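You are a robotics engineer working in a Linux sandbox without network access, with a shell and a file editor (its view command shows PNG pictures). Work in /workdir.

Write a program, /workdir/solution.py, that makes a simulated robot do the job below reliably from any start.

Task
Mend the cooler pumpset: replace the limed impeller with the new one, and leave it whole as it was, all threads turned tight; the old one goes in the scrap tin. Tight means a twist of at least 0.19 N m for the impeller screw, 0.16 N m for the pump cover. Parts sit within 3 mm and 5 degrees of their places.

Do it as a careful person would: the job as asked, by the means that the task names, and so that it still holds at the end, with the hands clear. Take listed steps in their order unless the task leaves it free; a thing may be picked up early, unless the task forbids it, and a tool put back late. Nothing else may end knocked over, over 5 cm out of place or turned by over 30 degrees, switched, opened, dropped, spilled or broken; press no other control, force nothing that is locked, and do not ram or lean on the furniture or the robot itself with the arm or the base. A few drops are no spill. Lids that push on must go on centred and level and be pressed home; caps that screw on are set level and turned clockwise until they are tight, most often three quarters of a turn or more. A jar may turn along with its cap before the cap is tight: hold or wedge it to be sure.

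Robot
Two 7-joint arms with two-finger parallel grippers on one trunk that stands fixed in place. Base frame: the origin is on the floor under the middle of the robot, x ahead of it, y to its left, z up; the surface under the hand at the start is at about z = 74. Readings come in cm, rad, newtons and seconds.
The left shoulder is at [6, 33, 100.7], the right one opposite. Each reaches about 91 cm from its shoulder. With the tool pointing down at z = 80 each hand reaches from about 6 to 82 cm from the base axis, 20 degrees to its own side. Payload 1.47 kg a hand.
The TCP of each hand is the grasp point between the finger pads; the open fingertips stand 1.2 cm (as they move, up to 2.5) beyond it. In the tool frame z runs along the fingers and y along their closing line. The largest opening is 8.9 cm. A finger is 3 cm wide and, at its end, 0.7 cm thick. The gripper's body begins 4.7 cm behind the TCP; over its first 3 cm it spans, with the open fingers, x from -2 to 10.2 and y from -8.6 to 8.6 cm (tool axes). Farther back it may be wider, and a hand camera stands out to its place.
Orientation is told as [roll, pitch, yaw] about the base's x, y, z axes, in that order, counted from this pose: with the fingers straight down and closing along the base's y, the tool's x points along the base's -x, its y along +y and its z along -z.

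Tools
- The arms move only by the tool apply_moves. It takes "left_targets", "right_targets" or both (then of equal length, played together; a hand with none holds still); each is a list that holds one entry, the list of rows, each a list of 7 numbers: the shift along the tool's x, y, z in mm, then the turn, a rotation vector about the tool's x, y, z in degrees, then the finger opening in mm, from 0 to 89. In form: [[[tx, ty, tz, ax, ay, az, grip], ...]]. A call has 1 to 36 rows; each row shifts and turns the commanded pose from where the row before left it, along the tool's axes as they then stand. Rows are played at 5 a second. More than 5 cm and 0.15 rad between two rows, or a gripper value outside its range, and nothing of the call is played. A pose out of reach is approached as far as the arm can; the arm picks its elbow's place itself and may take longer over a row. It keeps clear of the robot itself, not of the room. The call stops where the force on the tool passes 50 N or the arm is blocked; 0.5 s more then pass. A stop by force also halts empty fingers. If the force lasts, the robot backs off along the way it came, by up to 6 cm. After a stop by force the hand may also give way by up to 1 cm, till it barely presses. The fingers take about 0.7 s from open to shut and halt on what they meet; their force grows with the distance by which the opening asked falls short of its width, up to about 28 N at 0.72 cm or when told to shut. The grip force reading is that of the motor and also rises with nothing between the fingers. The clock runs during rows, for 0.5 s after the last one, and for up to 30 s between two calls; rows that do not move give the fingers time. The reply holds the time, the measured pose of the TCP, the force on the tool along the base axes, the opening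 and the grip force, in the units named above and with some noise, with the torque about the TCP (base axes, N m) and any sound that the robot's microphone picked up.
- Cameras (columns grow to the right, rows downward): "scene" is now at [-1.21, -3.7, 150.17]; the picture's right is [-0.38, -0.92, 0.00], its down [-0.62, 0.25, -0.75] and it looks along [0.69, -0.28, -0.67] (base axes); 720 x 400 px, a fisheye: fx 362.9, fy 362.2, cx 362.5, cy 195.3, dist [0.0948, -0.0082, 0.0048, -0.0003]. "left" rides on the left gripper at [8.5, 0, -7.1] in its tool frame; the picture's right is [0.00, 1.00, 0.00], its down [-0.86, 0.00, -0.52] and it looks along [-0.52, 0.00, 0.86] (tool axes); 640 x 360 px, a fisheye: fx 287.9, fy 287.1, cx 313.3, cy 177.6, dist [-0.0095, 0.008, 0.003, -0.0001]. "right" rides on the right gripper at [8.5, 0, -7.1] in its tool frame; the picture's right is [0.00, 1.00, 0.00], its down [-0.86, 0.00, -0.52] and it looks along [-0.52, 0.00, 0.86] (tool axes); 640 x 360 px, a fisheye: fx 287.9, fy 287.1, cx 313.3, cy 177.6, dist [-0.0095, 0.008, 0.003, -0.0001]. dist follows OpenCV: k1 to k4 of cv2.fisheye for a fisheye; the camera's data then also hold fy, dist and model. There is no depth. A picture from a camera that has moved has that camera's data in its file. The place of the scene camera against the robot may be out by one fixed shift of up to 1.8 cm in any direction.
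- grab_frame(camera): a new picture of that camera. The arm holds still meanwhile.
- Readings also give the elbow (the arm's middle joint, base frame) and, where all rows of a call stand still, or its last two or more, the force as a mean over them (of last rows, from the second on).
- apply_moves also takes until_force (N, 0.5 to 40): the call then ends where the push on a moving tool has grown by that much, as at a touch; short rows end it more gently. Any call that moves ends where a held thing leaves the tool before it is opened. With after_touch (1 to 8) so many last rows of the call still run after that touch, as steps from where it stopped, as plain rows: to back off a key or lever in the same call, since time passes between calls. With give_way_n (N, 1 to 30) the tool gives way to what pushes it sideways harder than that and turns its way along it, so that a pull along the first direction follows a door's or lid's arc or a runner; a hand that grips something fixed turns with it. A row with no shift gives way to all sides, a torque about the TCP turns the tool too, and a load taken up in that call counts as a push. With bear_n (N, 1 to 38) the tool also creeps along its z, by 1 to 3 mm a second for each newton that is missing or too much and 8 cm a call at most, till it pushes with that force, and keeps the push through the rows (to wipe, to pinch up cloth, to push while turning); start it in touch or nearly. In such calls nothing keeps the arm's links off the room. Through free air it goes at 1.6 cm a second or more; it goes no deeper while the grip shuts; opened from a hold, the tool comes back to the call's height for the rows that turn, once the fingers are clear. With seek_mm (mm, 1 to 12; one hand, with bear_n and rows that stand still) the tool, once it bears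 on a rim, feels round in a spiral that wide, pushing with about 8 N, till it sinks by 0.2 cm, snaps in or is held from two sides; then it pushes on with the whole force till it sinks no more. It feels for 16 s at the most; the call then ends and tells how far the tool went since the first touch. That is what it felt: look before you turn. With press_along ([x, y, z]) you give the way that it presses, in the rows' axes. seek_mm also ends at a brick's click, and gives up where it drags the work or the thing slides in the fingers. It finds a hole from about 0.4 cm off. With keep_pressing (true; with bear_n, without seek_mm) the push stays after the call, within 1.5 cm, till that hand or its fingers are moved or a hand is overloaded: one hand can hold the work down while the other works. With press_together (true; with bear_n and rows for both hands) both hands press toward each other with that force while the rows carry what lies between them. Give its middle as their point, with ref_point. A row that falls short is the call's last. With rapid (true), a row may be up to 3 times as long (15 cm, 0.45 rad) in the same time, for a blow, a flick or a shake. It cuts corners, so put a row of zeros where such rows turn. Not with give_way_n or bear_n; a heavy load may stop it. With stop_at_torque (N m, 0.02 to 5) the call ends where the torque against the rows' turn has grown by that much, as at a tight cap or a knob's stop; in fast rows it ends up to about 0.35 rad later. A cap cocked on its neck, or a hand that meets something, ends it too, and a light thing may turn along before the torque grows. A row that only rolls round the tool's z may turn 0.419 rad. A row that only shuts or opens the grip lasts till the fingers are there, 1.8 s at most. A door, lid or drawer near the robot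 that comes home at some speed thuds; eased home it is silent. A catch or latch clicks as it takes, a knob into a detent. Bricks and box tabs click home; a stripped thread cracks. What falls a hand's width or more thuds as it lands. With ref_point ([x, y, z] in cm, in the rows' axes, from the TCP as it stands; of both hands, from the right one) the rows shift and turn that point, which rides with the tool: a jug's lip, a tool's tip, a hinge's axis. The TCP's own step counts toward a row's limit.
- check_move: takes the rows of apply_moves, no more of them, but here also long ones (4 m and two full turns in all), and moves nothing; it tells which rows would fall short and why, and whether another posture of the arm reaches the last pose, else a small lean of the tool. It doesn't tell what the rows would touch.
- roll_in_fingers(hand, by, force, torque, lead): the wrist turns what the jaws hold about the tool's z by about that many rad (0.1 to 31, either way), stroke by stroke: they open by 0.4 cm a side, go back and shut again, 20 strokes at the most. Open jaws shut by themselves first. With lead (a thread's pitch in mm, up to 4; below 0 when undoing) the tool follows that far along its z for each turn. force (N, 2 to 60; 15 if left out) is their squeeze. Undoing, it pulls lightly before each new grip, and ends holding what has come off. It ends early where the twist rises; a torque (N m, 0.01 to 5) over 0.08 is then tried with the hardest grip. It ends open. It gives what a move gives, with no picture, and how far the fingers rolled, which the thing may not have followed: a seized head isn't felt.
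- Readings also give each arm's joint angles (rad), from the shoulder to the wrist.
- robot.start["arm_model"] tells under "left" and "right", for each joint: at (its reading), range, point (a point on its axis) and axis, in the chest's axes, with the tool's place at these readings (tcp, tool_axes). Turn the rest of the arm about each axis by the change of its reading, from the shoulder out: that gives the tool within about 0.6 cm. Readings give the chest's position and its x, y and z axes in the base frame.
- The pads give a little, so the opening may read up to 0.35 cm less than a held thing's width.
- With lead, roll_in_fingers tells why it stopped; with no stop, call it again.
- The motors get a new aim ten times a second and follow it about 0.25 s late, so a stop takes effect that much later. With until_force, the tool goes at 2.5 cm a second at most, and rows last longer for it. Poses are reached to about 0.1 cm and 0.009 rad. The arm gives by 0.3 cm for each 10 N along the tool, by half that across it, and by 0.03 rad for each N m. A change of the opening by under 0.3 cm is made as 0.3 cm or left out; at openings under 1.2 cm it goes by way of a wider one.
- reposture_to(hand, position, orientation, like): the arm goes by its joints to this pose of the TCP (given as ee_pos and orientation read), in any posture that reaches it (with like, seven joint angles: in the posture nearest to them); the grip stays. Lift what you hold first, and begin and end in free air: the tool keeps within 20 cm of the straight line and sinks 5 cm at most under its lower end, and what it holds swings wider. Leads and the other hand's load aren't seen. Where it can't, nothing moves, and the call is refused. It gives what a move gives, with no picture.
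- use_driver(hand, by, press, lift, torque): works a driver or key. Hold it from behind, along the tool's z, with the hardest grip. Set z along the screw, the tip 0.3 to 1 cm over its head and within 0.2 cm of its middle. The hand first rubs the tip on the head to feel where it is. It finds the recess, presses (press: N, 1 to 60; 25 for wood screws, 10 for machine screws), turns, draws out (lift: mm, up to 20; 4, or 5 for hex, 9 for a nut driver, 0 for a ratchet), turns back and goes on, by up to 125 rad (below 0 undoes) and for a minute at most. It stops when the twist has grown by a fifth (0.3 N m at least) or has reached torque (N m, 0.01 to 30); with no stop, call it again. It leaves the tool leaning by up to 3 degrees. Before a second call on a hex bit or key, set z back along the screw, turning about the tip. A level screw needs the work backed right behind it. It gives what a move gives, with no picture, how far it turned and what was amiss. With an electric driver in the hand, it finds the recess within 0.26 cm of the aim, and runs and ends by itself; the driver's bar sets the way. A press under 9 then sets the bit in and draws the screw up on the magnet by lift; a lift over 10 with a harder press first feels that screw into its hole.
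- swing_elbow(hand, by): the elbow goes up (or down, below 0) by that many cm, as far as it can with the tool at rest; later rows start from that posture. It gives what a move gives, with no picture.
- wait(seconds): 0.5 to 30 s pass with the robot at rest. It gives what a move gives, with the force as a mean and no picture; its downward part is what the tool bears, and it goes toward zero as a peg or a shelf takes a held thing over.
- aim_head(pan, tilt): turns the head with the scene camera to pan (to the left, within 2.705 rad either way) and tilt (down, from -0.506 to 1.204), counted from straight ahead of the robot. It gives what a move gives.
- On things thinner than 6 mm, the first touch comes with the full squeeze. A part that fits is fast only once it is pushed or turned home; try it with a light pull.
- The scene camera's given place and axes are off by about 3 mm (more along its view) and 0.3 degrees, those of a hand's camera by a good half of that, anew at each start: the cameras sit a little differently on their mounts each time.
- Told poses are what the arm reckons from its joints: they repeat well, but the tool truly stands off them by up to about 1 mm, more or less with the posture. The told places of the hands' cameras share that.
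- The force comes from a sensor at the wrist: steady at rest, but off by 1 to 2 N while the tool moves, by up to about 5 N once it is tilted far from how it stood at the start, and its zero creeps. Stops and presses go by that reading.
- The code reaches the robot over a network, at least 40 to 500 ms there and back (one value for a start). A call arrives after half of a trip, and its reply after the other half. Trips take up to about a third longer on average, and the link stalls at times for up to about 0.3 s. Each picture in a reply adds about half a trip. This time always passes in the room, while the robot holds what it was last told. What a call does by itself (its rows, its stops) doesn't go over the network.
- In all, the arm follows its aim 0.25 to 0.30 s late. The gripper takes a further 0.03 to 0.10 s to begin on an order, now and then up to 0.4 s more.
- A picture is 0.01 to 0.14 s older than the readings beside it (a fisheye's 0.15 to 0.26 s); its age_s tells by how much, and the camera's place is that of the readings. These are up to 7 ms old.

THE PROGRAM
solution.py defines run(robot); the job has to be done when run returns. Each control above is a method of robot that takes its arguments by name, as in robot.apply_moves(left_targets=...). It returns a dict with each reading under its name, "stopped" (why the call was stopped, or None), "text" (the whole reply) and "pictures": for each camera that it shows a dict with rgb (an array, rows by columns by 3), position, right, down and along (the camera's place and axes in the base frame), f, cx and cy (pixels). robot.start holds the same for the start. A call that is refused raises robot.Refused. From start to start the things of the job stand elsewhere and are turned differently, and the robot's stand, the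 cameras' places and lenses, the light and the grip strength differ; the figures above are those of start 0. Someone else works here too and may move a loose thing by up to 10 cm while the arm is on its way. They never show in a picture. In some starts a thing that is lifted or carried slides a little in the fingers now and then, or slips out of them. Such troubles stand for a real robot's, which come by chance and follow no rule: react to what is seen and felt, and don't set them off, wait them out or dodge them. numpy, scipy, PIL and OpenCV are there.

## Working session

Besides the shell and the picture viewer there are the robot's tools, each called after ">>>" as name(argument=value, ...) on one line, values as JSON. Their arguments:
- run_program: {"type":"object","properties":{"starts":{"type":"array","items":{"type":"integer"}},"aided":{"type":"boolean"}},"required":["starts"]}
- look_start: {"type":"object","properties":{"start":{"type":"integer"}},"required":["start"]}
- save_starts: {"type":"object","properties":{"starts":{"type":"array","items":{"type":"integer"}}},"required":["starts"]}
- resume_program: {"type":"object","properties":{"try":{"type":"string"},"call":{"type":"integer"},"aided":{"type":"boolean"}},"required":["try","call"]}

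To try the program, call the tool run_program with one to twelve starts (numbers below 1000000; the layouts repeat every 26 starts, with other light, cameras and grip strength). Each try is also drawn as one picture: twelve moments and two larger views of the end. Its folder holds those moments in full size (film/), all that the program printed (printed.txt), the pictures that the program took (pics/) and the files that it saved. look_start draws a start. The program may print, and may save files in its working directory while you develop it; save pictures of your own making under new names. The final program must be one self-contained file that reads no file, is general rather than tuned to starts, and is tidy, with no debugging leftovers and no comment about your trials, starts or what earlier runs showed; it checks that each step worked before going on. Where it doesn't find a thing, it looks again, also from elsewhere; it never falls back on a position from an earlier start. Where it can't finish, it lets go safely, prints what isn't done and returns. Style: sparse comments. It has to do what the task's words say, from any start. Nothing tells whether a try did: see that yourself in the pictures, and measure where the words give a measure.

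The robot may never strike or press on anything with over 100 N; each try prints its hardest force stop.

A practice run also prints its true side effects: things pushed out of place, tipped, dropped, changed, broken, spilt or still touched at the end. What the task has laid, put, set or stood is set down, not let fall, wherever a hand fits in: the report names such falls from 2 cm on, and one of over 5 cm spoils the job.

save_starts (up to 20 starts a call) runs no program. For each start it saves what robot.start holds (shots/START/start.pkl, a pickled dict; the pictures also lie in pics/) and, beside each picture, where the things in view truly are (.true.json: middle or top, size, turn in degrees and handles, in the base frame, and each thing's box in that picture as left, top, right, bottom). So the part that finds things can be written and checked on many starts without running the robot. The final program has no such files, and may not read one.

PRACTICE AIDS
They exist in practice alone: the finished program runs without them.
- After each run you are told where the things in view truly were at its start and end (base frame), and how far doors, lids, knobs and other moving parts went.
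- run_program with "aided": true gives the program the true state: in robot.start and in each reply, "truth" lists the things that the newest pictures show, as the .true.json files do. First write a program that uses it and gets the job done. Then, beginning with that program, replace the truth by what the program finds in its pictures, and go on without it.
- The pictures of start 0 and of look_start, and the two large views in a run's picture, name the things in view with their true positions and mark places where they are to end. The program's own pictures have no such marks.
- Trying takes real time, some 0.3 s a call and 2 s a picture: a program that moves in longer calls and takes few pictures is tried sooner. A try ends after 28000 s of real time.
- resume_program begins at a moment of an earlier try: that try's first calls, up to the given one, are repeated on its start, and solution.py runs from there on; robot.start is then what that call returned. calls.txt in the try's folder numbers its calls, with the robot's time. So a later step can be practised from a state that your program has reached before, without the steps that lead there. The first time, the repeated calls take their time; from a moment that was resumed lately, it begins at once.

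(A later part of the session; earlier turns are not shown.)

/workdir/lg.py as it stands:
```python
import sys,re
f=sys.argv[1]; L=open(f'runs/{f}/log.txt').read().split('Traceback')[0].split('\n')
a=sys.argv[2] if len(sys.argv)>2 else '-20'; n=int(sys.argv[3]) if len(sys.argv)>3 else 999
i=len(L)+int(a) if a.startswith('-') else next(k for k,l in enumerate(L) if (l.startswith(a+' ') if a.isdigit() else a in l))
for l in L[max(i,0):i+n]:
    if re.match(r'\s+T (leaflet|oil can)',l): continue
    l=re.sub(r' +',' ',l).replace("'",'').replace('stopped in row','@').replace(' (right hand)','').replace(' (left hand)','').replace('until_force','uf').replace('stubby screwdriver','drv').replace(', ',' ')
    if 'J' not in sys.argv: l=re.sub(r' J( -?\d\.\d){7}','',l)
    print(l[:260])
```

```bash
cd /workdir; cat > evs.sh <<'E'
r=$1; shift
for s in "$@"; do echo == $s; python3 ev.py ${r}_start$s ${FROM:-PUMP} | grep -v "STEP remove\|:find \|dropped on purpose" | cut -c1-150 | awk '/:hole/{n++; last=$0; next} {if(n){print last " (x" n ")"; n=0} print} END{if(n)print last " (x" n ")"}'; done
E
sh evs.sh 027 368 381 372
```

```text
== 368
47:STEP carry cover
54:DROP cover [66.6 20.7 85.0]
67:check [66.4 20.7 74.]t0 s0.49 (T[66.3 20.8 75.9]t0)
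67:STEP carry cover
67:STEP carry screwdriver
76:DROP screwdriver [64.8 2.2 102.1]
90:check [67.3 -4.0 76.6]t83 s0.54 (T[63.3 -1.5 76.8]t154)
90:across 83.6 inf None None None
90:shove 83.6 -3.1 y44.9 tl[19.0 -19.0 0.] [-9.1 9.1 0.]
106:check [63.4 -3.7 76.6]t83 s0.46 (T[61.1 0.2 76.8]t154)
106:across 83.7 inf None None None
106:shove 83.7 -4.8 y45.0 tl[-0. -27. 0.] [-9.1 9.1 0.]
122:check [58.1 -3.4 74.7]t83 s0.62 (T[57.8 1.1 75.3]t113)
122:across 82.9 inf None None None
122:shove 82.9 -6.2 y-22.5 tl[-7.  -12.1 0.] [-4.9 -12.0 0.]
139:check [57.3 -12.8 74.7]t83 s0.73 (T[55.6 -8.7 75.3]t114)
139:across 82.9 0.4 y-61.7 tl[-8.8  -4.7 -0.] 72.9 0.0
252:hole screwdriver [1.2 -0.4 0.] 4.5 (x37)
253:LEFT
253:TROUBLE the screwdriver slipped out of the fingers
265:check [56.4 -25.3 74.7]t83 s0.74 (T[52.6 -22.9 75.0]t154)
265:across 82.9 2.3 y-30.1 tl[-5.0 -8.6 -0.] 72.9 0.0
273:hole screwdriver [0. 0. 0.] 3.0 (x1)
287:check [68.8 -21.9 74.]t0 s0.67 (T[69.2 -21.7 79.5]t83)
287:STEP carry screwdriver
287:STEP carry screwdriver
296:DROP screwdriver [68.9 -21.8 88.9]
309:check [68.9 -21.9 74.]t0 s0.7 (T[69.3 -21.8 79.5]t83)
309:STEP carry screwdriver
309:STEP carry strainer
317:DROP strainer [64.9 5.0 103.7]
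330:check [65. 5.4 93.5]t171 s0.64 (T[65.0 5.0 91.4]t0)
330:across 174.2 11.5 y243.8 tl[62.8 -30.8 0.] -104.2 0.0
336:put 40. -12. 74.] 0.2
349:check [42.8 -6.6 77.4]t90 s0.84 (T[41.0 -10.1 77.5]t90)
349:across 90.0 0.5 y62.6 tl[17.7 -9.1 -0.] 70.0 0.0
354:put 40. -12. 74.] -0.0
367:check [40.0 -12.0 74.]t0 s0.83 (T[40.1 -11.9 77.8]t0)
367:STEP carry strainer
367:STEP carry screwdriver
376:DROP screwdriver [66.3 -4.7 96.5]
389:check [78.0 -15.6 74.7]t83 s0.8 (T[76.4 -11.4 75.4]t78)
389:across 82.9 inf None None None
389:shove 82.9 -6.6 y-247.5 tl[-7.  -12.1 0.] [3.7 1.5 0.]
405:check [76.9 -15.9 74.7]t83 s0.71 (T[77.5 -11.5 75.4]t78)
405:across 82.9 9.8 y-91.7 tl[29.9 -0.9 0.] 112.9 0.0
410:put 56. -36. 74.] -0.3
423:check [56.1 -36.1 74.7]t83 s0.76 (T[56.6 -31.6 75.4]t78)
423:across 82.9 0.3 y-90.2 tl[-15.  0.0 -0.] 67.9 0.0
431:hole screwdriver [0. 0. 0.] 1.2 (x1)
445:check [68.9 -22.0 74.]t0 s0.69 (T[69.4 -22.1 79.5]t83)
445:STEP carry screwdriver
445:STEP carry cover
453:DROP cover [66.3 16.3 92.2]
466:check [65.0 16.8 74.]t0 s0.54 (T[65.2 16.9 75.9]t0)
466:STEP carry cover
466:STEP carry strainer
473:DROP strainer [62.8 3.4 103.7]
486:check [60.9 2.6 93.7]t140 s0.64 (T[62.0 3.4 92.1]t38)
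486:across 140.0 8.6 y213.4 tl[-11.0 16.6 -0.] 120.0 0.0
== 381
47:STEP carry screwdriver
56:DROP screwdriver [74.1 -41.8 89.0]
69:check [73.9 -42.0 74.]t0 s0.64 (T[74.3 -41.9 79.5]t83)
69:STEP carry screwdriver
69:STEP carry screwdriver
77:DROP screwdriver [73.7 -39.4 89.0]
93:findC None s0.0 (T[59.8 -65.8 75.6]t0)
100:findO [57.9 -67.3 77.0]t71 s0.43 (T[59.8 -65.8 75.6]t0)
108:check None s0.0 (T[59.8 -65.8 75.6]t0)
108:findO None s0.0 (T[59.8 -65.8 75.6]t0)
108:findO [62.3 -68.1 74.6]t67 s0.57 (T[59.8 -65.8 75.6]t0)
114:check None s0.0 (T[59.8 -65.8 75.6]t0)
114:findO None s0.0 (T[59.8 -65.8 75.6]t0)
121:findO [60.2 -66.5 75.8]t67 s0.59 (T[59.8 -65.8 75.6]t0)
130:check None s0.0 (T[59.8 -65.8 75.6]t0)
130:findO [60.3 -66.4 75.9]t67 s0.58 (T[59.8 -65.8 75.6]t0)
136:check None s0.0 (T[59.8 -65.8 75.6]t0)
136:findO [60.3 -66.4 75.9]t67 s0.58 (T[59.8 -65.8 75.6]t0)
142:check None s0.0 (T[59.8 -65.8 75.6]t0)
149:findO None s0.0 (T[59.8 -65.8 75.6]t0)
149:findO [70.6 -19.5 79.2]t112 s0.2 (T[59.8 -65.8 75.6]t0)
149:TROUBLE the screwdriver is not to be found
161:findC None s0.0 (T[59.8 -65.8 75.6]t0)
168:findO [57.9 -67.3 76.6]t69 s0.42 (T[59.8 -65.8 75.6]t0)
176:check None s0.0 (T[59.8 -65.8 75.6]t0)
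176:findO None s0.0 (T[59.8 -65.8 75.6]t0)
176:findO [62.8 -68.4 74.6]t70 s0.58 (T[59.8 -65.8 75.6]t0)
182:check None s0.0 (T[59.8 -65.8 75.6]t0)
182:findO [63.1 -9.2 75.9]t51 s0.21 (T[59.8 -65.8 75.6]t0)
189:findO None s0.0 (T[59.8 -65.8 75.6]t0)
189:findO [60.1 -66.4 76.0]t67 s0.6 (T[59.8 -65.8 75.6]t0)
198:check None s0.0 (T[59.8 -65.8 75.6]t0)
198:findO [60. -66.2 76.4]t68 s0.59 (T[59.8 -65.8 75.6]t0)
204:check None s0.0 (T[59.8 -65.8 75.6]t0)
204:findO [63.1 -8.9 75.7]t53 s0.25 (T[59.8 -65.8 75.6]t0)
211:findO None s0.0 (T[59.8 -65.8 75.6]t0)
211:findO [71.0 -19.5 79.0]t110 s0.19 (T[59.8 -65.8 75.6]t0)
211:TROUBLE the screwdriver is not to be found
223:findC None s0.0 (T[59.8 -65.8 75.6]t0)
230:findO [57.7 -67.1 77.2]t71 s0.41 (T[59.8 -65.8 75.6]t0)
238:check None s0.0 (T[59.8 -65.8 75.6]t0)
238:findO None s0.0 (T[59.8 -65.8 75.6]t0)
238:findO [63.0 -68.4 74.6]t70 s0.57 (T[59.8 -65.8 75.6]t0)
244:check None s0.0 (T[59.8 -65.8 75.6]t0)
244:findO None s0.0 (T[59.8 -65.8 75.6]t0)
251:findO [62.0 -68.3 74.6]t68 s0.61 (T[59.8 -65.8 75.6]t0)
260:check None s0.0 (T[59.8 -65.8 75.6]t0)
260:findO [61.9 -8.0 77.2]t54 s0.26 (T[59.8 -65.8 75.6]t0)
267:findO None s0.0 (T[59.8 -65.8 75.6]t0)
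267:TROUBLE the screwdriver is not to be found
279:findC None s0.0 (T[59.8 -65.8 75.6]t0)
286:findO [57.9 -67.4 76.7]t70 s0.43 (T[59.8 -65.8 75.6]t0)
295:check None s0.0 (T[59.8 -65.8 75.6]t0)
295:findO None s0.0 (T[59.8 -65.8 75.6]t0)
295:findO [62.9 -68.4 74.6]t70 s0.57 (T[59.8 -65.8 75.6]t0)
301:check None s0.0 (T[59.8 -65.8 75.6]t0)
301:findO None s0.0 (T[59.8 -65.8 75.6]t0)
308:findO [60.3 -66.4 76.3]t69 s0.6 (T[59.8 -65.8 75.6]t0)
317:check None s0.0 (T[59.8 -65.8 75.6]t0)
317:findO [60.2 -66.5 76.0]t67 s0.59 (T[59.8 -65.8 75.6]t0)
323:check None s0.0 (T[59.8 -65.8 75.6]t0)
323:findO [60.2 -66.5 76.0]t67 s0.59 (T[59.8 -65.8 75.6]t0)
329:check None s0.0 (T[59.8 -65.8 75.6]t0)
336:findO None s0.0 (T[59.8 -65.8 75.6]t0)
336:findO [71.0 -19.4 79.0]t111 s0.19 (T[59.8 -65.8 75.6]t0)
336:TROUBLE the screwdriver is not to be found
348:findC None s0.0 (T[59.8 -65.8 75.6]t0)
355:findO [58.1 -67.6 76.4]t70 s0.4 (T[59.8 -65.8 75.6]t0)
363:check None s0.0 (T[59.8 -65.8 75.6]t0)
363:findO None s0.0 (T[59.8 -65.8 75.6]t0)
363:findO [64.4 -9.3 74.5]t52 s0.21 (T[59.8 -65.8 75.6]t0)
370:findO None s0.0 (T[59.8 -65.8 75.6]t0)
370:findO [63.1 -69.7 74.7]t83 s0.63 (T[59.8 -65.8 75.6]t0)
379:check None s0.0 (T[59.8 -65.8 75.6]t0)
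379:findO [60.2 -66.7 75.9]t67 s0.59 (T[59.8 -65.8 75.6]t0)
385:check None s0.0 (T[59.8 -65.8 75.6]t0)
385:findO [60.2 -66.7 75.9]t67 s0.59 (T[59.8 -65.8 75.6]t0)
391:check None s0.0 (T[59.8 -65.8 75.6]t0)
398:findO None s0.0 (T[59.8 -65.8 75.6]t0)
398:findO [71.3 -19.4 77.7]t101 s0.2 (T[59.8 -65.8 75.6]t0)
398:TROUBLE the screwdriver is not to be found
410:findC None s0.0 (T[59.8 -65.8 75.6]t0)
417:findO [58.1 -67.4 76.7]t71 s0.4 (T[59.8 -65.8 75.6]t0)
426:check None s0.0 (T[59.8 -65.8 75.6]t0)
426:findO None s0.0 (T[59.8 -65.8 75.6]t0)
426:findO [64.4 -69.6 74.7]t83 s0.58 (T[59.8 -65.8 75.6]t0)
432:check None s0.0 (T[59.8 -65.8 75.6]t0)
432:findO [64.4 -69.6 74.7]t83 s0.58 (T[59.8 -65.8 75.6]t0)
438:check None s0.0 (T[59.8 -65.8 75.6]t0)
438:findO [64.4 -69.6 74.7]t83 s0.58 (T[59.8 -65.8 75.6]t0)
444:check None s0.0 (T[59.8 -65.8 75.6]t0)
451:findO None s0.0 (T[59.8 -65.8 75.6]t0)
451:findO [61.9 -68.4 74.6]t69 s0.62 (T[59.8 -65.8 75.6]t0)
460:check None s0.0 (T[59.8 -65.8 75.6]t0)
460:findO [60.4 -66.5 75.8]t67 s0.6 (T[59.8 -65.8 75.6]t0)
466:check None s0.0 (T[59.8 -65.8 75.6]t0)
466:findO [60.4 -66.5 75.8]t67 s0.6 (T[59.8 -65.8 75.6]t0)
472:check None s0.0 (T[59.8 -65.8 75.6]t0)
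479:findO None s0.0 (T[59.8 -65.8 75.6]t0)
479:TROUBLE the screwdriver is not to be found
== 372
43:STEP carry screwdriver
51:DROP screwdriver [65.3 -7.4 102.2]
67:findC [65.7 -48.4 74.7]t83 s0.49 (T[65.4 -40.0 75.4]t78)
74:check [66.2 -35.6 74.7]t83 s0.74 (T[65.4 -40.0 75.4]t78)
74:across 82.9 0.3 y-275.3 tl[14.9 -1.3 -0.] 67.9 0.0
188:hole screwdriver [1.2 -0.4 0.] 4.6 (x37)
190:put 42. 8. 74.] -0.1
203:check [41.8 7.8 74.7]t83 s0.7 (T[40.5 12.0 75.4]t78)
203:across 82.9 0.3 y-66.3 tl[-13.7 -6.0 -0.] 67.9 0.0
316:hole screwdriver [1.2 -0.4 0.] 4.6 (x37)
318:put 42. 8. 74.] -0.1
331:check [41.8 7.7 74.7]t83 s0.71 (T[40.5 11.9 75.4]t78)
331:across 82.9 0.3 y-66.7 tl[-13.7 -5.9 -0.] 67.9 0.0
347:hole screwdriver [-0.2 0.3 0.] 3.0 (x4)
361:check [69.1 -32.0 77.3]t0 s0.61 (T[69.2 -32.0 82.2]t82)
361:STEP carry screwdriver
361:STEP carry cover
368:DROP cover [52.9 -7.4 94.5]
381:check [52.7 -7.7 74.]t0 s0.75 (T[52.5 -7.8 75.9]t0)
381:STEP carry cover
381:STEP carry screwdriver
389:TROUBLE the fingers missed the screwdriver
401:check [69.0 -31.8 74.]t0 s0.66 (T[69.3 -31.9 79.5]t83)
401:STEP carry screwdriver
409:DROP screwdriver [68.9 -31.8 89.1]
422:check [69.1 -31.9 74.]t0 s0.65 (T[69.0 -31.6 79.5]t83)
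422:STEP carry screwdriver
422:STEP carry screwdriver
431:DROP screwdriver [69.1 -31.7 89.0]
444:check [69.0 -31.9 74.]t0 s0.68 (T[68.9 -31.6 79.5]t83)
444:STEP carry screwdriver
444:STEP carry screwdriver
453:DROP screwdriver [66.4 -14.6 96.5]
466:check [71.7 -21. 74.7]t83 s0.77 (T[75.5 -19.1 75.6]t0)
466:across 82.9 12.9 y-152.6 tl[9.1 -17.7 0.] 102.9 0.0
472:put 44. 8. 74.] -0.3
485:check [44.0 8.0 74.7]t83 s0.68 (T[42.2 11.8 75.6]t0)
485:across 82.9 0.3 y-63.4 tl[-13.4 -6.7  -0.] 67.9 0.0
492:hole screwdriver [0. 0. 0.] 1.2 (x1)
506:check [69.0 -32. 74.]t0 s0.66 (T[69.0 -32.4 79.5]t83)
506:STEP carry screwdriver
506:STEP carry screwdriver
514:DROP screwdriver [65.7 -9.8 102.2]
527:check [68.4 -8.4 74.7]t83 s0.49 (T[72.5 -9.2 75.6]t179)
527:across 82.9 inf None None None
527:shove 82.9 1.6 y-225.0 tl[19.0 -19.0 0.] [5.6 5.6 0.]
543:check [71.0 -6.3 74.7]t83 s0.62 (T[75.1 -5.8 75.5]t177)
543:across 82.9 10.0 y-170.6 tl[2.4 -14.8  0.] 97.9 0.0
548:put 44. 8. 74.] -0.2
561:check [43.4 8.7 74.7]t83 s0.66 (T[45.5 4.9 75.0]t154)
561:across 82.9 0.4 y-239.5 tl[8.6 5.0 -0.] 72.9 0.0
568:hole screwdriver [0. 0. 0.] 3.0 (x1)
582:check [69.1 -31.9 74.]t0 s0.71 (T[69.1 -31.6 79.5]t83)
582:STEP carry screwdriver
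582:STEP carry screwdriver
591:DROP screwdriver [69.0 -31.8 88.9]
604:check [69.0 -31.9 74.]t0 s0.72 (T[68.8 -31.7 79.5]t83)
604:STEP carry screwdriver
604:STEP carry screwdriver
613:DROP screwdriver [68.7 -29.4 89.0]
626:check [76.0 -53.5 74.7]t83 s0.73 (T[75.1 -49.3 75.6]t22)
626:across 82.9 0.4 y-78.9 tl[-9.8 -1.9 -0.] 72.9 0.0
635:hole screwdriver [0. 0. 0.] 1.4 (x1)
649:check [69.1 -31.9 74.]t0 s0.7 (T[68.9 -32.3 79.5]t83)
649:STEP carry screwdriver
649:STEP carry strainer
```

```bash
cd /workdir; python3 lg.py 027_start372 74 34 | cut -c1-190; echo ....; python3 lg.py 027_start372 184 12 | cut -c1-190; echo ....; python3 lg.py 027_start372 331 44 | cut -c1-190
```

```text
74 grab_frame {camera: right}
 >> check screwdriver [ 65.6 -41.51 75.57] [ 66.23 -35.66 74.71] [-0.09 -0.99 0.12] 0.74
 >> across screwdriver 82.99 0.38 Pose(p=array([ 65.55 -42.92 76.86]) yaw=np.float64(-275.3360412260673) tilt=array([14.93 -1.39 -0. ])) 67.99 0.0
 >> route right None 0 [ 69. -42. 86.] [ 66. -43. 82.] [85 85 85 84 83 83 83 83]
75 t195.1 R r16 [65.58 -42.91 82.24] [ 0.2 -14.9 84.7] F [-0.2 -0.2 -0.1] Tz 0.0 w 5.68 
76 t198.6 R r14 {uf: 3.0} [65.55 -42.88 76.82] [ 0.2 -14.9 84.7] F [0.0 -0.1 -0.2] Tz 0.01 w 5.68 
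77 t200.0 R r2 [65.56 -42.89 76.85] [ 0.1 -14.8 84.7] F [0.1 -0.2 -0.1] Tz 0.0 w 3.16 
 >> route right screwdriver 0 [ 66. -43. 77.] [ 69. -33. 89.] [84 84 84 84 84 84 84 84 84 85 85 88 89 89 89 89]
78 t206.8 R r30 [68.9 -33.21 89.19] [ -0.2 68. -95.8] F [-0.4 -0.2 -1.3] Tz -0.05 w 3.16 
 T drv [69.3 -32.3 86.1] tilt 83 yaw -9.0 rel [-2.51 0.31 2.03]
79 t212.0 R r36 {uf: 2.5} [68.92 -33.27 86.9] [ -0.2 68. -95.8] F [-0.3 0.5 0.0] Tz -0.04 w 3.16 @ 23: TOUCH
 T drv [69.4 -32.3 83.8] tilt 83 yaw -9.0 rel [-2.49 0.39 2.1 ]
80 t213.3 R r36 {uf: 2.5} [68.92 -33.27 86.9] [ -0.2 68. -95.7] F [-0.3 0.2 0.2] Tz -0.05 w 3.16 @ 3: TOUCH
 >> hole screwdriver [0. 0. 0.] 4.67
81 t214.3 R r2 [69.28 -33.36 87.4] [ -0.2 67.9 -95.8] F [-0.2 0.0 -1.3] Tz -0.03 w 3.16 
 T drv [69.7 -32.4 84.3] tilt 83 yaw -10.0 rel [-2.5 0.33 2.09]
82 t216.3 R r36 {uf: 2.5} [69.28 -33.3 86.91] [ -0.2 68. -95.8] F [0.0 0.1 0.2] Tz -0.01 w 3.16 @ 7: TOUCH
 T drv [69.7 -32.4 83.8] tilt 83 yaw -10.0 rel [-2.53 0.33 2.03]
83 t217.7 R r36 {uf: 2.5} [69.28 -33.3 86.91] [ -0.2 68. -95.7] F [0.1 0.1 0.2] Tz -0.01 w 3.16 @ 3: TOUCH
 >> hole screwdriver [0.43 0. 0. ] 4.68
84 t218.7 R r2 [69.08 -32.96 87.37] [ -0.4 67.9 -95.5] F [-0.1 0.1 -1.5] Tz -0.01 w 3.16 
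 T drv [69.5 -32.0 84.3] tilt 83 yaw -10.0 rel [-2.47 0.34 2.08]
85 t220.9 R r36 {uf: 2.5} [69.03 -32.93 86.69] [ -1. 67.9 -95.9] F [-1.6 0.0 -1.0] Tz -0.02 w 3.16 @ 8: TOUCH
 T drv [69.5 -32.0 83.6] tilt 83 yaw -10.0 rel [-2.5 0.41 2.06]
86 t222.2 R r36 {uf: 2.5} [69.02 -32.92 86.66] [ -0.9 67.9 -95.8] F [-1.3 0.2 -1.7] Tz 0.01 w 3.16 @ 3: TOUCH
 >> hole screwdriver [0.21 0.37 0. ] 4.43
87 t223.3 R r2 [68.75 -32.95 87.16] [ 0.4 67.9 -94.7] F [-0.1 0.0 -1.2] Tz 0.0 w 3.16 
 T drv [69.2 -32.0 84.1] tilt 83 yaw -9.0 rel [-2.46 0.36 2.07]
88 t225.4 R r36 {uf: 2.5} [68.78 -32.96 86.59] [ 0.9 67.9 -94.2] F [2.2 0.4 -1.3] Tz -0.1 w 3.16 @ 8: TOUCH
 T drv [69.2 -32.0 83.5] tilt 83 yaw -9.0 rel [-2.49 0.32 2.08]
89 t226.7 R r36 {uf: 2.5} [68.77 -32.98 86.59] [ 1.1 68. -94.1] F [0.7 -0.2 -1.5] Tz -0.04 w 3.16 @ 4: TOUCH
 >> hole screwdriver [-0.21 0.37 0. ] 4.36
90 t227.8 R r2 [68.45 -33.26 87.08] [ 0.5 68. -94.6] F [-0.3 0.1 -1.4] Tz -0.03 w 3.16 
 T drv [68.9 -32.3 84.0] tilt 83 yaw -9.0 rel [-2.48 0.36 2.08]
....
184 t364.9 R r36 {uf: 2.5} [69.88 -34.06 86.89] [ 0.2 68.1 -95.2] F [-0.5 0.5 -0.3] Tz -0.06 w 3.16 @ 7: TOUCH
 T drv [70.3 -33.1 83.8] tilt 83 yaw -10.0 rel [-2.49 0.32 2.08]
185 t366.1 R r36 {uf: 2.5} [69.88 -34.06 86.89] [ 0.2 68.1 -95.1] F [-0.4 0.5 0.0] Tz -0.06 w 3.16 @ 3: TOUCH
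 >> hole screwdriver [ 0.98 -0.82 0. ] 4.66
186 t367.2 R r2 [70.09 -33.66 87.38] [ 0.1 68. -95.2] F [-0.4 0.4 -1.1] Tz -0.05 w 3.16 
 T drv [70.5 -32.7 84.3] tilt 83 yaw -11.0 rel [-2.48 0.32 2.08]
187 t369.2 R r36 {uf: 2.5} [70.1 -33.65 86.9] [ 0.2 68.1 -95.2] F [-0.3 0.4 0.1] Tz -0.05 w 3.16 @ 7: TOUCH
 T drv [70.5 -32.7 83.8] tilt 83 yaw -10.0 rel [-2.51 0.31 2.07]
188 t370.5 R r36 {uf: 2.5} [70.1 -33.65 86.9] [ 0.2 68.1 -95.1] F [-0.4 0.3 0.2] Tz -0.06 w 3.16 @ 3: TOUCH
 >> hole screwdriver [ 1.2 -0.44 0. ] 4.67
 >> route right screwdriver 0 [ 70. -34. 87.] [39. 15. 80.] [89 89 89 89 89 90 91 91 91 91 89 84 86 86 85 85 84 83 81 81 81 81]
189 t377.9 R r32 [38.81 14.73 79.99] [ -0.2 -22.1 -65.4] F [-0.5 0.5 -0.5] Tz 0.03 w 3.16 
....
331 grab_frame {camera: right}
 >> check screwdriver [39.07 14.17 75.57] [41.81 7.78 74.71] [-0.39 0.91 0.12] 0.71
 >> across screwdriver 82.99 0.38 Pose(p=array([38.93 14.49 76.86]) yaw=np.float64(-66.76748244844123) tilt=array([-13.78 -5.92 -0. ])) 67.99 0.0
 >> route right None 0 [41. 17. 86.] [39. 14. 82.] [85 85 85 84 83 83 83]
332 t622.1 R r15 [38.86 14.45 82.23] [ -0.1 -15.2 -66.8] F [-0.5 1.0 0.5] Tz 0.01 w 5.76 
333 t625.5 R r14 {uf: 3.0} [38.92 14.46 76.82] [ -0.1 -15.2 -66.8] F [-0.7 0.8 0.3] Tz 0.02 w 5.76 
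334 t627.2 R r2 [38.92 14.48 76.86] [ -0.1 -15.1 -66.8] F [-0.8 0.7 0.4] Tz 0.04 w 3.16 
 >> route right screwdriver 0 [39. 14. 77.] [ 69. -33. 89.] [81 81 82 82 83 85 86 86 86 87 88 90 91 91 91 92 90 89 89 89 89]
335 t634.0 R r30 [68.93 -33.22 89.27] [ 0.3 67.9 -96.4] F [-0.6 1.0 -0.8] Tz -0.1 w 3.16 
 T drv [69.5 -32.3 86.2] tilt 82 yaw -8.0 rel [-2.48 0.45 2.06]
336 t639.5 R r36 {uf: 2.5} [68.91 -33.22 86.81] [ 0.2 68. -96.5] F [-1.1 1.7 -0.2] Tz -0.11 w 3.16 @ 24: TOUCH
 T drv [69.4 -32.3 83.7] tilt 82 yaw -7.0 rel [-2.52 0.38 2.06]
337 t640.8 R r36 {uf: 2.5} [68.91 -33.23 86.82] [ 0.3 68.1 -96.4] F [-0.8 1.8 0.6] Tz -0.11 w 3.16 @ 4: TOUCH
 >> hole screwdriver [0. 0. 0.] 4.56
338 t641.8 R r2 [69.3 -33.3 87.27] [ 0.3 67.9 -96.4] F [-0.9 0.8 -0.9] Tz -0.13 w 3.16 
 T drv [69.8 -32.4 84.2] tilt 82 yaw -8.0 rel [-2.49 0.39 2.04]
339 t643.5 R r36 {uf: 2.5} [69.31 -33.31 86.94] [ 0.4 68. -96.4] F [-0.9 1.1 0.1] Tz -0.14 w 3.16 @ 5: TOUCH
 T drv [69.8 -32.4 83.8] tilt 82 yaw -7.0 rel [-2.55 0.37 2.07]
340 t644.8 R r36 {uf: 2.5} [69.3 -33.31 86.94] [ 0.4 68. -96.3] F [-0.7 1.2 0.3] Tz -0.14 w 3.16 @ 3: TOUCH
 >> hole screwdriver [0.43 0. 0. ] 4.68
341 t645.8 R r2 [69.14 -32.95 87.46] [ 0.4 67.9 -96.3] F [-0.9 1.1 -0.9] Tz -0.13 w 3.16 
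 T drv [69.7 -32.0 84.3] tilt 82 yaw -8.0 rel [-2.55 0.44 2.12]
342 t647.8 R r36 {uf: 2.5} [69.15 -32.91 86.93] [ 0.3 68. -96.4] F [-0.7 0.9 0.5] Tz -0.11 w 3.16 @ 7: TOUCH
 T drv [69.7 -32.0 83.8] tilt 82 yaw -8.0 rel [-2.54 0.43 2.07]
343 t649.1 R r36 {uf: 2.5} [69.15 -32.91 86.93] [ 0.4 68. -96.3] F [-0.7 0.9 0.6] Tz -0.11 w 3.16 @ 3: TOUCH
 >> hole screwdriver [0.21 0.37 0. ] 4.67
344 t650.1 R r2 [68.69 -32.93 87.41] [ 0.4 67.9 -96.4] F [-0.7 0.7 -0.9] Tz -0.1 w 3.16 
 T drv [69.2 -32.0 84.3] tilt 82 yaw -8.0 rel [-2.51 0.39 2.08]
345 t652.3 R r36 {uf: 2.5} [68.66 -32.91 86.81] [ 0.4 67.9 -96.3] F [-0.8 0.8 -0.8] Tz -0.12 w 3.16 @ 8: TOUCH
 T drv [69.2 -32.0 83.7] tilt 82 yaw -8.0 rel [-2.52 0.42 2.07]
346 t655.9 R r36 {uf: 2.5} [68.72 -32.94 85.35] [ 0.5 67.9 -96.3] F [-0.6 0.5 0.5] Tz -0.12 w 3.16 @ 15: TOUCH
 T drv [69.2 -32.0 82.2] tilt 82 yaw -10.0 rel [-2.55 0.35 2.1 ]
347 t657.0 R r26 {uf: 2.5} [68.72 -32.94 85.35] [ 0.4 67.9 -96.3] F [-0.6 0.6 0.6] Tz -0.11 w 3.16 @ 3: TOUCH
 >> hole screwdriver [-0.21 0.37 0. ] 3.09
348 t658.5 R r25 {uf: 5.85} [68.72 -32.94 85.35] [ 0.4 67.9 -96.3] F [-0.7 0.5 0.6] Tz -0.13 w 3.16 @ 4: TOUCH
349 t660.3 R r5 [68.66 -32.85 91.46] [ 0.3 67.9 -96.4] F [-0.8 0.7 0.0] Tz -0.1 w 4.76 
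 >> route right None 0 [ 69. -33. 92.] [ 72. -32. 95.] [94 94 94 94 94 94 95 95 95 95 95 95 95]
350 t666.8 R r27 [72.3 -31.94 95.17] [ 0. 0.1 -179.2] F [-0.6 0.7 0.6] Tz 0.0 w 8.88 
351 grab_frame {camera: right}
 >> route right None 0 [ 72. -32. 95.] [ 69. -35. 95.] [95 95 95 95 95 95 95]
352 t669.5 R r9 [69.45 -35.39 95.11] [ -0.1 -0.3 101.1] F [-0.5 0.6 0.4] Tz 0.01 w 8.88 
353 grab_frame {camera: right}
 >> route right None 0 [ 69. -35. 95.] [ 66. -33. 95.] [95 95 95 95 95 95 95]
354 t672.1 R r9 [65.53 -33.2 95.1] [ 0.2 0. 20.8] F [-0.5 0.6 0.6] Tz 0.01 w 8.88 
```

```bash
cd /workdir; FROM=fit_impeller sh evs.sh 027 365 371 375 389 | grep -v "STEP screw" | cut -c1-120
```

```text
== 365
274:STEP fit_impeller
294:TROUBLE the screw is no longer in the limed impeller
309:findC [53. 4.6 73.4]t0 s1.49 (T[50.0 1.9 81.0]t0)
315:check [52. 4.3 75.6]t180 s2.86 (T[50.0 1.9 81.0]t0)
315:across 180.0 12.6 y230.0 tl[0. -0. 0.] 180.0 0.0
321:put 62. 42. 74.] -0.0
334:check [63.0 40.4 75.6]t180 s2.16 (T[63.0 40.4 74.8]t180)
334:across 180.0 9.2 y90.0 tl[-70. 0. 0.] -110.0 0.0
340:put 62. 42. 74.] 1.2
353:check [62.0 41.2 74.1]t61 s1.27 (T[62.2 41.9 74.5]t61)
353:across 61.0 0.0 y260.0 tl[0. -0. 0.] 61.0 0.0
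359:hole screw [0. 0. 0.] 0.5 (x1)
367:FORCE
367:TROUBLE the right arm did not get where it should
376:DROP screw [56.3 -11.9 94.7]
392:findC [56.6 -12.4 73.4]t0 s2.18 (T[56.6 -12.6 74.5]t60)
399:check [57.4 -11.6 74.1]t61 s2.13 (T[56.6 -12.6 74.5]t60)
399:across 61.0 14.4 y180.0 tl[-0. -55. 0.] 116.0 0.0
404:TROUBLE the fingers met something above the fallen screw
419:findC [56.3 -12.6 73.4]t0 s2.11 (T[56.6 -12.6 74.5]t60)
425:check [55.8 -11.9 74.1]t61 s1.58 (T[56.6 -12.6 74.5]t60)
425:across 61.0 11.3 y0.0 tl[0. 0. 0.] -42.0 0.7
430:put 56. -50. 74.] 0.2
443:check [56.9 -50.3 74.1]t61 s0.98 (T[56.2 -50.8 74.5]t61)
443:across 61.0 0.0 y-330.0 tl[-0. 0. 0.] 61.0 0.0
455:hole screw [0.1 0.2 0.] 0.5 (x3)
466:DROP screw [54.8 -11.1 92.2]
482:findC [55.2 -11.8 73.4]t0 s1.22 (T[54.8 -11.1 74.8]t0)
489:check [54.7 -11.0 74.]t0 s2.88 (T[54.8 -11.1 74.8]t0)
489:across 0.0 5.9 y-210.0 tl[-10.  -17.3 0.] 20.0 0.0
494:hole screw [0. 0. 0.] 0.3 (x1)
505:DROP screw [62.9 -11.3 98.7]
521:findC [35.6 -22.4 73.4]t0 s1.88 (T[35.2 -22.3 74.5]t61)
527:check [35. -23.1 75.7]t168 s1.08 (T[35.2 -22.3 74.5]t61)
527:across 168.7 8.8 y80.0 tl[-68.9 12.1 0.] -98.7 0.0
== 371
121:STEP fit_impeller
142:DROP screw [56.8 -1.2 88.6]
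158:findC [56.0 -0.9 73.4]t0 s2.26 (T[56.1 -1.2 74.5]t61)
164:check [57.1 -1.2 74.1]t61 s0.87 (T[56.1 -1.2 74.5]t61)
164:across 61.0 1.4 y-10.0 tl[0.8 4.9 0.] 66.0 0.0
170:hole screw [0. 0. 0.] 0.8 (x1)
180:TROUBLE the screw is no longer in the limed impeller
195:findC [61.9 4.9 73.4]t0 s1.51 (T[54.3 5.4 74.8]t180)
201:check [60.9 5.0 75.6]t180 s2.21 (T[54.3 5.4 74.8]t180)
201:across 180.0 12.6 y0.0 tl[0. 0. 0.] 180.0 0.0
206:put 56. 42. 74.] -0.0
219:check [56.2 40.2 75.6]t180 s2.04 (T[56.0 41.2 74.9]t110)
219:across 180.0 9.2 y90.0 tl[-70. 0. 0.] -110.0 0.0
225:put 56. 42. 74.] 1.2
238:check [56.2 41.5 74.1]t61 s1.09 (T[56.6 41.9 74.5]t61)
238:across 61.0 0.0 y220.0 tl[0. -0. 0.] 61.0 0.0
244:hole screw [0. 0. 0.] 0.6 (x1)
256:DROP screw [67.4 -9.9 98.2]
272:findC [75.4 -10.4 73.4]t0 s2.5 (T[75.9 -10.3 74.5]t60)
279:check [76.5 -10.0 74.1]t61 s1.9 (T[75.9 -10.3 74.5]t60)
279:across 61.0 6.8 y-160.0 tl[5.1 -14.1  0.] -46.0 0.0
282:TROUBLE the fingers met something above the fallen screw
297:findC [75.6 -10.4 73.4]t0 s2.64 (T[75.9 -10.3 74.5]t60)
304:check [76.4 -10.0 74.1]t61 s3.43 (T[75.9 -10.3 74.5]t60)
304:across 61.0 8.0 y-160.0 tl[1.7 -4.7  0.] -56.0 0.0
310:put 48. -50. 74.] -0.0
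323:check [48.0 -49.9 74.1]t61 s0.99 (T[47.8 -50.6 74.5]t61)
323:across 61.0 0.5 y-290.0 tl[-0. 0. 0.] 61.0 0.0
329:hole screw [0. 0. 0.] 0.5 (x1)
340:DROP screw [62.3 -5.9 98.6]
356:findC [54.4 5.2 73.4]t0 s1.26 (T[44.9 26.1 74.5]t61)
362:check [53.4 5.1 75.7]t168 s-0.17 (T[44.9 26.1 74.5]t61)
362:findC [61.1 -25.8 73.4]t0 s0.31 (T[44.9 26.1 74.5]t61)
375:check [60.1 -2.8 75.7]t168 s0.22 (T[44.9 26.1 74.5]t61)
381:check [71.5 -11.4 74.1]t61 s0.54 (T[44.9 26.1 74.5]t61)
387:check [72.0 -2.7 74.1]t61 s0.43 (T[44.9 26.1 74.5]t61)
394:findO [44.6 26.5 73.4]t0 s2.07 (T[44.9 26.1 74.5]t61)
402:check [45.1 25.4 75.7]t168 s0.79 (T[44.9 26.1 74.5]t61)
402:across 168.7 9.4 y79.9 tl[-68.9 12.1 0.] -100.2 0.1
409:put 56. 42. 74.] 1.3
422:check [56.3 42.6 75.6]t180 s2.04 (T[56.2 42.5 74.8]t180)
422:across 180.0 9.2 y90.0 tl[-70. 0. 0.] -110.0 0.0
428:put 56. 42. 74.] 1.2
441:check [56.2 41.6 74.1]t61 s1.02 (T[55.5 41.9 74.5]t61)
441:across 61.0 0.0 y320.0 tl[0. 0. 0.] 61.0 0.0
448:hole screw [0. 0. 0.] 0.5 (x1)
460:DROP screw [61.0 -7.3 98.7]
476:findC [54.4 5.2 73.4]t0 s1.26 (T[25.6 15.1 74.5]t60)
482:check [52.8 5.5 75.7]t168 s-0.3 (T[25.6 15.1 74.5]t60)
482:findC [70.0 -9.0 75.2]t0 s0.39 (T[25.6 15.1 74.5]t60)
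495:check [69.9 -17. 74.1]t61 s0.81 (T[25.6 15.1 74.5]t60)
495:across 61.0 5.3 y-190.0 tl[-0. -0. 0.] 61.0 0.0
498:TROUBLE the fingers met something above the fallen screw
513:findC [54.1 5.2 73.4]t0 s1.18 (T[25.6 15.1 74.5]t60)
519:check [53.4 5.0 75.7]t168 s-0.11 (T[25.6 15.1 74.5]t60)
519:findC [70.3 -9.6 75.2]t0 s0.35 (T[25.6 15.1 74.5]t60)
== 375
392:STEP fit_impeller
413:DROP screw [53.5 2.2 83.3]
429:findC [54.4 2.4 73.4]t0 s0.99 (T[53.4 2.2 74.8]t0)
435:check [53.5 2.0 74.]t0 s2.25 (T[53.4 2.2 74.8]t0)
435:across 0.0 2.7 y120.0 tl[-0. -0. 0.] 0.0 0.0
440:hole screw [0. 0. 0.] 0.2 (x1)
452:DROP screw [62.8 -8.9 98.6]
468:findC [53.2 -0.3 73.4]t0 s1.41 (T[53.1 -0.1 74.9]t133)
474:check [53.1 -0.1 75.7]t168 s1.25 (T[53.1 -0.1 74.9]t133)
474:across 168.7 12.8 y69.9 tl[-0. 0. 0.] 170.2 0.1
479:put 58. 46. 74.] -0.0
492:check [58.7 46.0 74.1]t61 s1.33 (T[58.2 45.6 74.5]t60)
492:across 61.0 0.0 y40.0 tl[-0. 0. 0.] 61.0 0.0
498:hole screw [0. 0. 0.] 0.6 (x1)
510:DROP screw [61.7 -6.4 98.6]
526:findC [49.0 -0.9 73.4]t0 s2.13 (T[48.5 -0.8 74.5]t61)
532:check [47.8 -0.6 74.1]t61 s1.53 (T[48.5 -0.8 74.5]t61)
532:across 61.0 3.7 y-19.9 tl[5.1 14.1  0.] -46.0 0.0
540:hole screw [0. 0. 0.] 0.7 (x1)
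552:DROP screw [55.1 1.8 83.2]
569:findC [56.3 1.8 73.4]t0 s1.58 (T[55.1 1.8 74.8]t0)
== 389
121:STEP fit_impeller
140:TROUBLE the fingers missed the screw
150:DROP screw [59.5 -6.3 97.5]
166:findC [60.2 -5.6 75.2]t0 s2.47 (T[59.5 -6.2 76.6]t0)
173:check [59.5 -6.0 75.8]t0 s1.53 (T[59.5 -6.2 76.6]t0)
173:across 0.0 3.7 y-210.0 tl[-25.  -43.3 0.] 50.0 0.0
178:hole screw [0. 0. 0.] 0.2 (x1)
189:DROP screw [56.8 -1.2 88.7]
205:findC [57.4 -0.6 73.4]t0 s1.34 (T[56.9 -1.2 74.8]t0)
211:check [56.8 -1.1 74.]t0 s1.93 (T[56.9 -1.2 74.8]t0)
211:across 0.0 0.1 y0.0 tl[0. 5. 0.] 5.0 0.0
217:hole screw [0. 0. 0.] 0.5 (x1)
229:DROP screw [63.7 -12.1 98.6]
245:findC [49.6 -24.4 73.4]t0 s2.06 (T[49.2 -24.4 74.5]t61)
252:check [48.7 -23.8 74.1]t61 s1.95 (T[49.2 -24.4 74.5]t61)
252:across 61.0 3.1 y130.0 tl[-7.6 -6.4 0.] 71.0 0.0
259:hole screw [0. 0. 0.] 0.5 (x1)
271:DROP screw [58.8 -2.6 94.5]
287:findC [53.5 -2.6 73.4]t0 s2.22 (T[53.2 -2.6 74.5]t61)
293:check [52.5 -2.5 74.1]t61 s1.48 (T[53.2 -2.6 74.5]t61)
293:across 61.0 0.6 y180.0 tl[-0. -5. 0.] 66.0 0.0
298:hole screw [0. 0. 0.] 0.3 (x1)
310:DROP screw [64.6 -7.4 97.2]
326:findC [54.4 5.5 73.4]t0 s0.82 (T[49.4 23.4 74.8]t180)
332:check [53.9 4.9 75.6]t180 s-0.66 (T[49.4 23.4 74.8]t180)
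332:findC [63.9 -5.4 75.2]t0 s0.38 (T[49.4 23.4 74.8]t180)
345:check [59.6 -2.3 75.7]t168 s0.26 (T[49.4 23.4 74.8]t180)
351:check [72.1 -4.2 74.1]t61 s0.3 (T[49.4 23.4 74.8]t180)
357:check [69.0 -12.6 74.1]t61 s0.8 (T[49.4 23.4 74.8]t180)
357:across 61.0 inf None None None
357:shove 61.0 inf inf inf
357:TROUBLE there is no room to get at the screw
372:findC [54.6 5.2 73.4]t0 s0.79 (T[49.4 23.4 74.8]t180)
378:check [53.0 6.4 74.]t0 s-0.68 (T[49.4 23.4 74.8]t180)
378:findC [64.7 -5.9 75.2]t0 s0.36 (T[49.4 23.4 74.8]t180)
391:check [72.3 -16.0 74.1]t61 s0.49 (T[49.4 23.4 74.8]t180)
398:findO [49.6 24. 73.4]t0 s0.94 (T[49.4 23.4 74.8]t180)
407:check [49.4 23.4 75.6]t180 s2.58 (T[49.4 23.4 74.8]t180)
407:across 180.0 9.2 y30.0 tl[-35.  60.6 0.] -110.0 0.0
413:put 42. -10. 74.] 1.1
426:check [41.6 -10.0 74.1]t61 s1.16 (T[42.2 -9.8 74.5]t61)
426:across 61.0 0.0 y210.0 tl[0. -0. 0.] 61.0 0.0
432:hole screw [0. 0. 0.] 0.5 (x1)
444:DROP screw [55.3 0.3 83.2]
460:findC [55.5 1.3 73.4]t0 s1.88 (T[55.2 1.2 74.5]t61)
466:check [55.4 0.5 74.1]t61 s1.58 (T[55.2 1.2 74.5]t61)
466:across 61.0 6.5 y100.0 tl[-14.7 -2.6  0.] -46.0 0.0
473:hole screw [0. 0. 0.] 0.6 (x1)
485:DROP screw [67.5 -10.0 98.6]
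502:findC [74.5 -11.5 73.4]t0 s1.28 (T[67.6 -10.1 95.7]t0)
508:check [74.4 -11.5 75.6]t180 s1.83 (T[67.6 -10.1 95.7]t0)
508:across 180.0 13.7 y-180.0 tl[0. -5. 0.] -175.0 0.0
514:put 44. -12. 74.] 1.1
```

```bash
cd /workdir; python3 lg.py 027_start389 132 22 | cut -c1-190; echo ....; python3 lg.py 027_start371 170 24 | cut -c1-190; echo ....; python3 lg.py 027_start365 359 20 | cut -c1-190;  echo ....; python3 lg.py 027_start365 286 16 | cut -c1-190
```

```text
132 t366.2 R r15 {uf: 2.0} [65.01 -9.99 94.16] [-0.2 -0.1 -8.4] F [-0.5 0.2 0.5] Tz -0.01 w 0.0 @ 11: TOUCH
133 t367.1 R r1 [65.0 -9.99 94.7] [-0.1 -0.1 -8.4] F [-0.3 -0.1 -0.1] Tz -0.01 w 0.0 
 >> top new impeller 0.01
 >> STEP screw trip
 >> route right None 0 [ 65. -10. 95.] [52. 4. 84.] [97 97 97 96 94 88 87 85 84 84 84 84 84]
134 t371.2 R r17 [52.03 4.01 84.1] [ -0.1 0.1 -141.1] F [-0.3 0.1 -0.3] Tz -0.01 w 2.18 
135 grab_frame {camera: right}
 >> sight limed impeller [52.14 4.03 74. ] 0.8
136 t372.7 R r2 [52.06 4.08 80.92] [ -0.1 0.1 -141.1] F [-0.4 0.0 0.0] Tz -0.01 w 2.18 
137 t374.4 R r5 {uf: 3.0} [52.02 4.08 79.42] [ -0.1 0.1 -141. ] F [-0.3 0.1 -0.3] Tz -0.01 w 2.18 
138 t378.1 R r10 [52.06 4.11 79.64] [ 0.1 0.1 -51.3] F [-0.4 0.1 -0.1] Tz -0.01 w 1.41 
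 T impeller screw [52.0 4.1 76.5] tilt 0 yaw -40.0 rel [ 0.02 -0.06 3.14]
 T limed impeller [52.0 4.0 75.4] tilt 0 yaw -117.0 rel [-0.06 -0.12 4.24]
139 t380.1 R r8 {uf: 2.0} [52.03 4.08 79.32] [ 0.1 0.1 -51.3] F [0.0 0.1 -0.1] Tz -0.01 w 1.59 @ 7: TOUCH
 T impeller screw [52.1 4.1 76.5] tilt 0 yaw -40.0 rel [-0.03 0.06 2.82]
140 t381.2 R r2 [52.02 4.07 79.32] [ 0.1 0.1 -51.3] F [0.0 0.2 -0.2] Tz -0.01 w 1.48 
 T impeller screw [52.0 4.1 76.5] tilt 0 yaw -40.0 rel [ 0.03 -0. 2.82]
 T limed impeller [52.1 4.1 75.4] tilt 0 yaw -117.0 rel [-0.03 0.07 3.92]
 >> TROUBLE the fingers missed the screw
141 t382.3 R r1 [52.02 4.07 79.31] [ 0.1 0.1 -51.3] F [-0.1 0.2 -0.2] Tz -0.01 w 3.03 
 >> STEP screw trip
 >> route right None 0 [52. 4. 79.] [52. 4. 84.] [84 84 84 84 84 84 84]
....
170 t452.6 L r8 {uf: 2.5} [52.81 4.88 79.54] [-0.7 66. 49.3] F [-0.8 0.4 -0.6] Tz 0.17 w 1.55 @ 3: TOUCH
 >> hole screw [0. 0. 0.] 0.84
171 t453.8 L r10 {uf: 1.82} [52.81 4.88 79.54] [-0.7 66. 49.3] F [-1.1 0.5 -0.6] Tz 0.21 w 1.55 @ 3: TOUCH
172 t455.4 L r3 [52.86 4.89 82.52] [ 0. 66.2 50.1] F [-1.0 0.6 -0.9] Tz 0.19 w 3.16 
 >> STEP screw trip
 >> route left None 0 [53. 5. 83.] [ 55. 54. 102.] [82 83 84 85 86 87 89 90 91 92 93 94 95 96 97 98 99 100 102]
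173 t460.4 L r21 [54.94 53.99 102.0] [ 0.1 0.2 83. ] F [0.0 -0.1 0.2] Tz 0.02 w 3.16 
 >> route right None 0 [ 55. -54. 102.] [52. 4. 84.] [101 101 100 99 98 97 96 96 95 94 93 92 91 90 90 90 90 90 88 86 85 84]
174 t466.5 R r24 [52.01 3.93 84.13] [ 0.2 0.1 -141.3] F [0.1 0.2 0.1] Tz -0.01 w 2.2 
175 grab_frame {camera: right}
 >> sight limed impeller [51.91 3.67 74. ] 0.95
176 t467.9 R r2 [52.01 3.88 80.88] [ 0.2 0.1 -141.3] F [0.0 0.4 0.4] Tz -0.01 w 2.2 
 T impeller screw [54.3 5.4 74.8] tilt 180 yaw -120.0 rel [2.73 0.23 6.08]
 T limed impeller [52.0 3.9 75.4] tilt 0 yaw -116.0 rel [-0. -0.04 5.48]
177 t469.6 R r5 {uf: 3.0} [52.0 3.89 79.44] [ 0.2 0.1 -141.4] F [0.0 0.1 0.2] Tz -0.01 w 2.2 
178 t473.3 R r10 [51.97 3.87 79.66] [ 0.1 0.2 -51.3] F [0.1 0.0 0.0] Tz -0.01 w 1.4 
179 t475.3 R r8 {uf: 2.0} [51.98 3.9 79.29] [ 0.1 0.2 -51.3] F [0.5 0.1 0.1] Tz -0.01 w 1.4 @ 7: TOUCH
180 t476.6 R r2 [51.99 3.9 79.29] [ 0.1 0.2 -51.3] F [0.3 0.2 0.0] Tz -0.01 w 0.0 
 >> TROUBLE the screw is no longer in the limed impeller
 >> STEP screw trip
 >> route right None 0 [52. 4. 79.] [47. 5. 84.] [82 82 82 83 83]
181 t479.4 R r8 [47.31 4.49 83.6] [ 14.9 -2.6 -41.6] F [-0.5 -0.3 -0.2] Tz 0.0 w 8.87 
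182 grab_frame {camera: right}
 >> route right None 0 [47. 5. 84.] [52. -1. 84.] [83 83 83 83 83 83 83 83 83 83 84 88 88]
....
359 t883.2 L r5 {uf: 2.5} [48.96 0.22 79.33] [ 0. 60.9 -111.3] F [-0.1 -0.2 1.1] Tz -0.02 w 1.56 @ 2: TOUCH
 T impeller screw [49.3 1.3 76.8] tilt 1 yaw 170.0 rel [-1.66 -0.08 2.22]
 >> hole screw [0. 0. 0.] 0.55
360 t884.5 L r8 {uf: 1.82} [48.97 0.21 79.33] [ 0. 60.9 -111.3] F [-0.2 -0.3 0.9] Tz -0.02 w 1.56 @ 2: TOUCH
 T impeller screw [49.4 1.2 76.8] tilt 1 yaw 170.0 rel [-1.69 0.04 2.17]
 T limed impeller [49.3 1.2 75.4] tilt 0 yaw -115.0 rel [-2.93 -0.05 2.82]
361 t886.1 L r3 [48.97 0.25 82.32] [ -0.1 60.9 -111.4] F [-0.3 -0.2 0.2] Tz -0.05 w 3.17 
 T impeller screw [49.4 1.2 76.5] tilt 0 yaw 170.0 rel [-4.58 0.06 3.74]
 >> route left None 0 [49. 0. 82.] [ 55. 54. 102.] [82 82 83 84 85 86 87 88 89 90 91 92 93 94 95 96 97 98 99 100 101 102]
362 t891.9 L r24 [54.94 54.08 102.0] [ 0. 0. -111.3] F [-0.5 0.1 0.1] Tz -0.03 w 3.17 
 >> route right None 0 [ 55. -54. 102.] [49. 1. 84.] [101 101 100 99 98 97 96 95 94 93 93 92 91 90 89 90 90 88 85 85 84 84]
363 t898.2 R r24 [49.38 1.28 84.05] [ 0.2 -0.3 -141.7] F [0.1 -0.2 -0.2] Tz 0.0 w 2.21 
364 grab_frame {camera: right}
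 >> sight limed impeller [49.38 1.44 74. ] 0.8
365 t899.9 R r2 [49.32 1.18 80.76] [ 0.2 -0.3 -141.8] F [0.3 -0.3 0.0] Tz 0.0 w 2.16 
366 t901.9 R r5 {uf: 3.0} [49.3 1.26 79.32] [ -0.1 -0.1 -141.7] F [-0.2 -0.1 0.0] Tz 0.0 w 2.16 
367 t905.3 R r10 [49.45 1.32 79.78] [ 0.5 0.2 -51.6] F [1.0 0.3 6.7] Tz 0.0 w 0.79 @ 7: the force on the tool passed its limit at 50 N (the readings are from after the stop) stops so far: 1 
 T impeller screw [49.3 1.2 76.5] tilt 0 yaw 170.0 rel [-0.01 -0.22 3.28]
 >> TROUBLE the right arm did not get where it should
 >> STEP screw trip
....
286 t691.4 R r16 {uf: 2.0} [65.0 -9.93 94.1] [-0.1 0. -8.8] F [-0.1 -0.5 0.5] Tz 0.0 w 0.0 @ 12: TOUCH
287 t692.4 R r1 [64.94 -9.93 94.63] [-0.1 0. -8.8] F [0.3 -0.2 -0.3] Tz 0.0 w 0.0 
 >> top new impeller -0.01
 >> STEP screw trip
 >> route right None 0 [ 65. -10. 95.] [49. 1. 84.] [97 97 97 96 93 88 87 85 84 84 84 84 84]
288 t696.9 R r18 [49.36 1.17 84.14] [ 0.2 0.2 -141.6] F [0.2 -0.3 -0.1] Tz 0.0 w 2.21 
289 grab_frame {camera: right}
 >> sight limed impeller [49.21 1.38 74. ] 1.0
290 t698.6 R r2 [49.35 1.13 80.94] [ 0.2 0.2 -141.5] F [0.1 -0.3 0.0] Tz 0.0 w 2.21 
291 t700.4 R r5 {uf: 3.0} [49.37 1.15 79.44] [ 0.2 0.2 -141.5] F [-0.3 -0.3 -0.2] Tz 0.0 w 2.21 
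292 t704.2 R r10 [49.37 1.18 79.58] [ 0.2 0. -51.9] F [0.0 -0.1 -0.2] Tz 0.0 w 1.39 
293 t706.6 R r8 {uf: 2.0} [49.37 1.17 79.29] [ 0.2 0. -51.9] F [0.0 -0.1 0.3] Tz 0.0 w 1.39 @ 8: TOUCH
294 t708.0 R r2 [49.34 1.22 79.22] [ 0. 0.1 -51.9] F [-0.1 -0.8 0.5] Tz 0.0 w 0.0 
 >> TROUBLE the screw is no longer in the limed impeller
 >> STEP screw trip
 >> route right None 0 [49. 1. 79.] [51. 4. 84.] [82 82 82 82 83 84 84]
```

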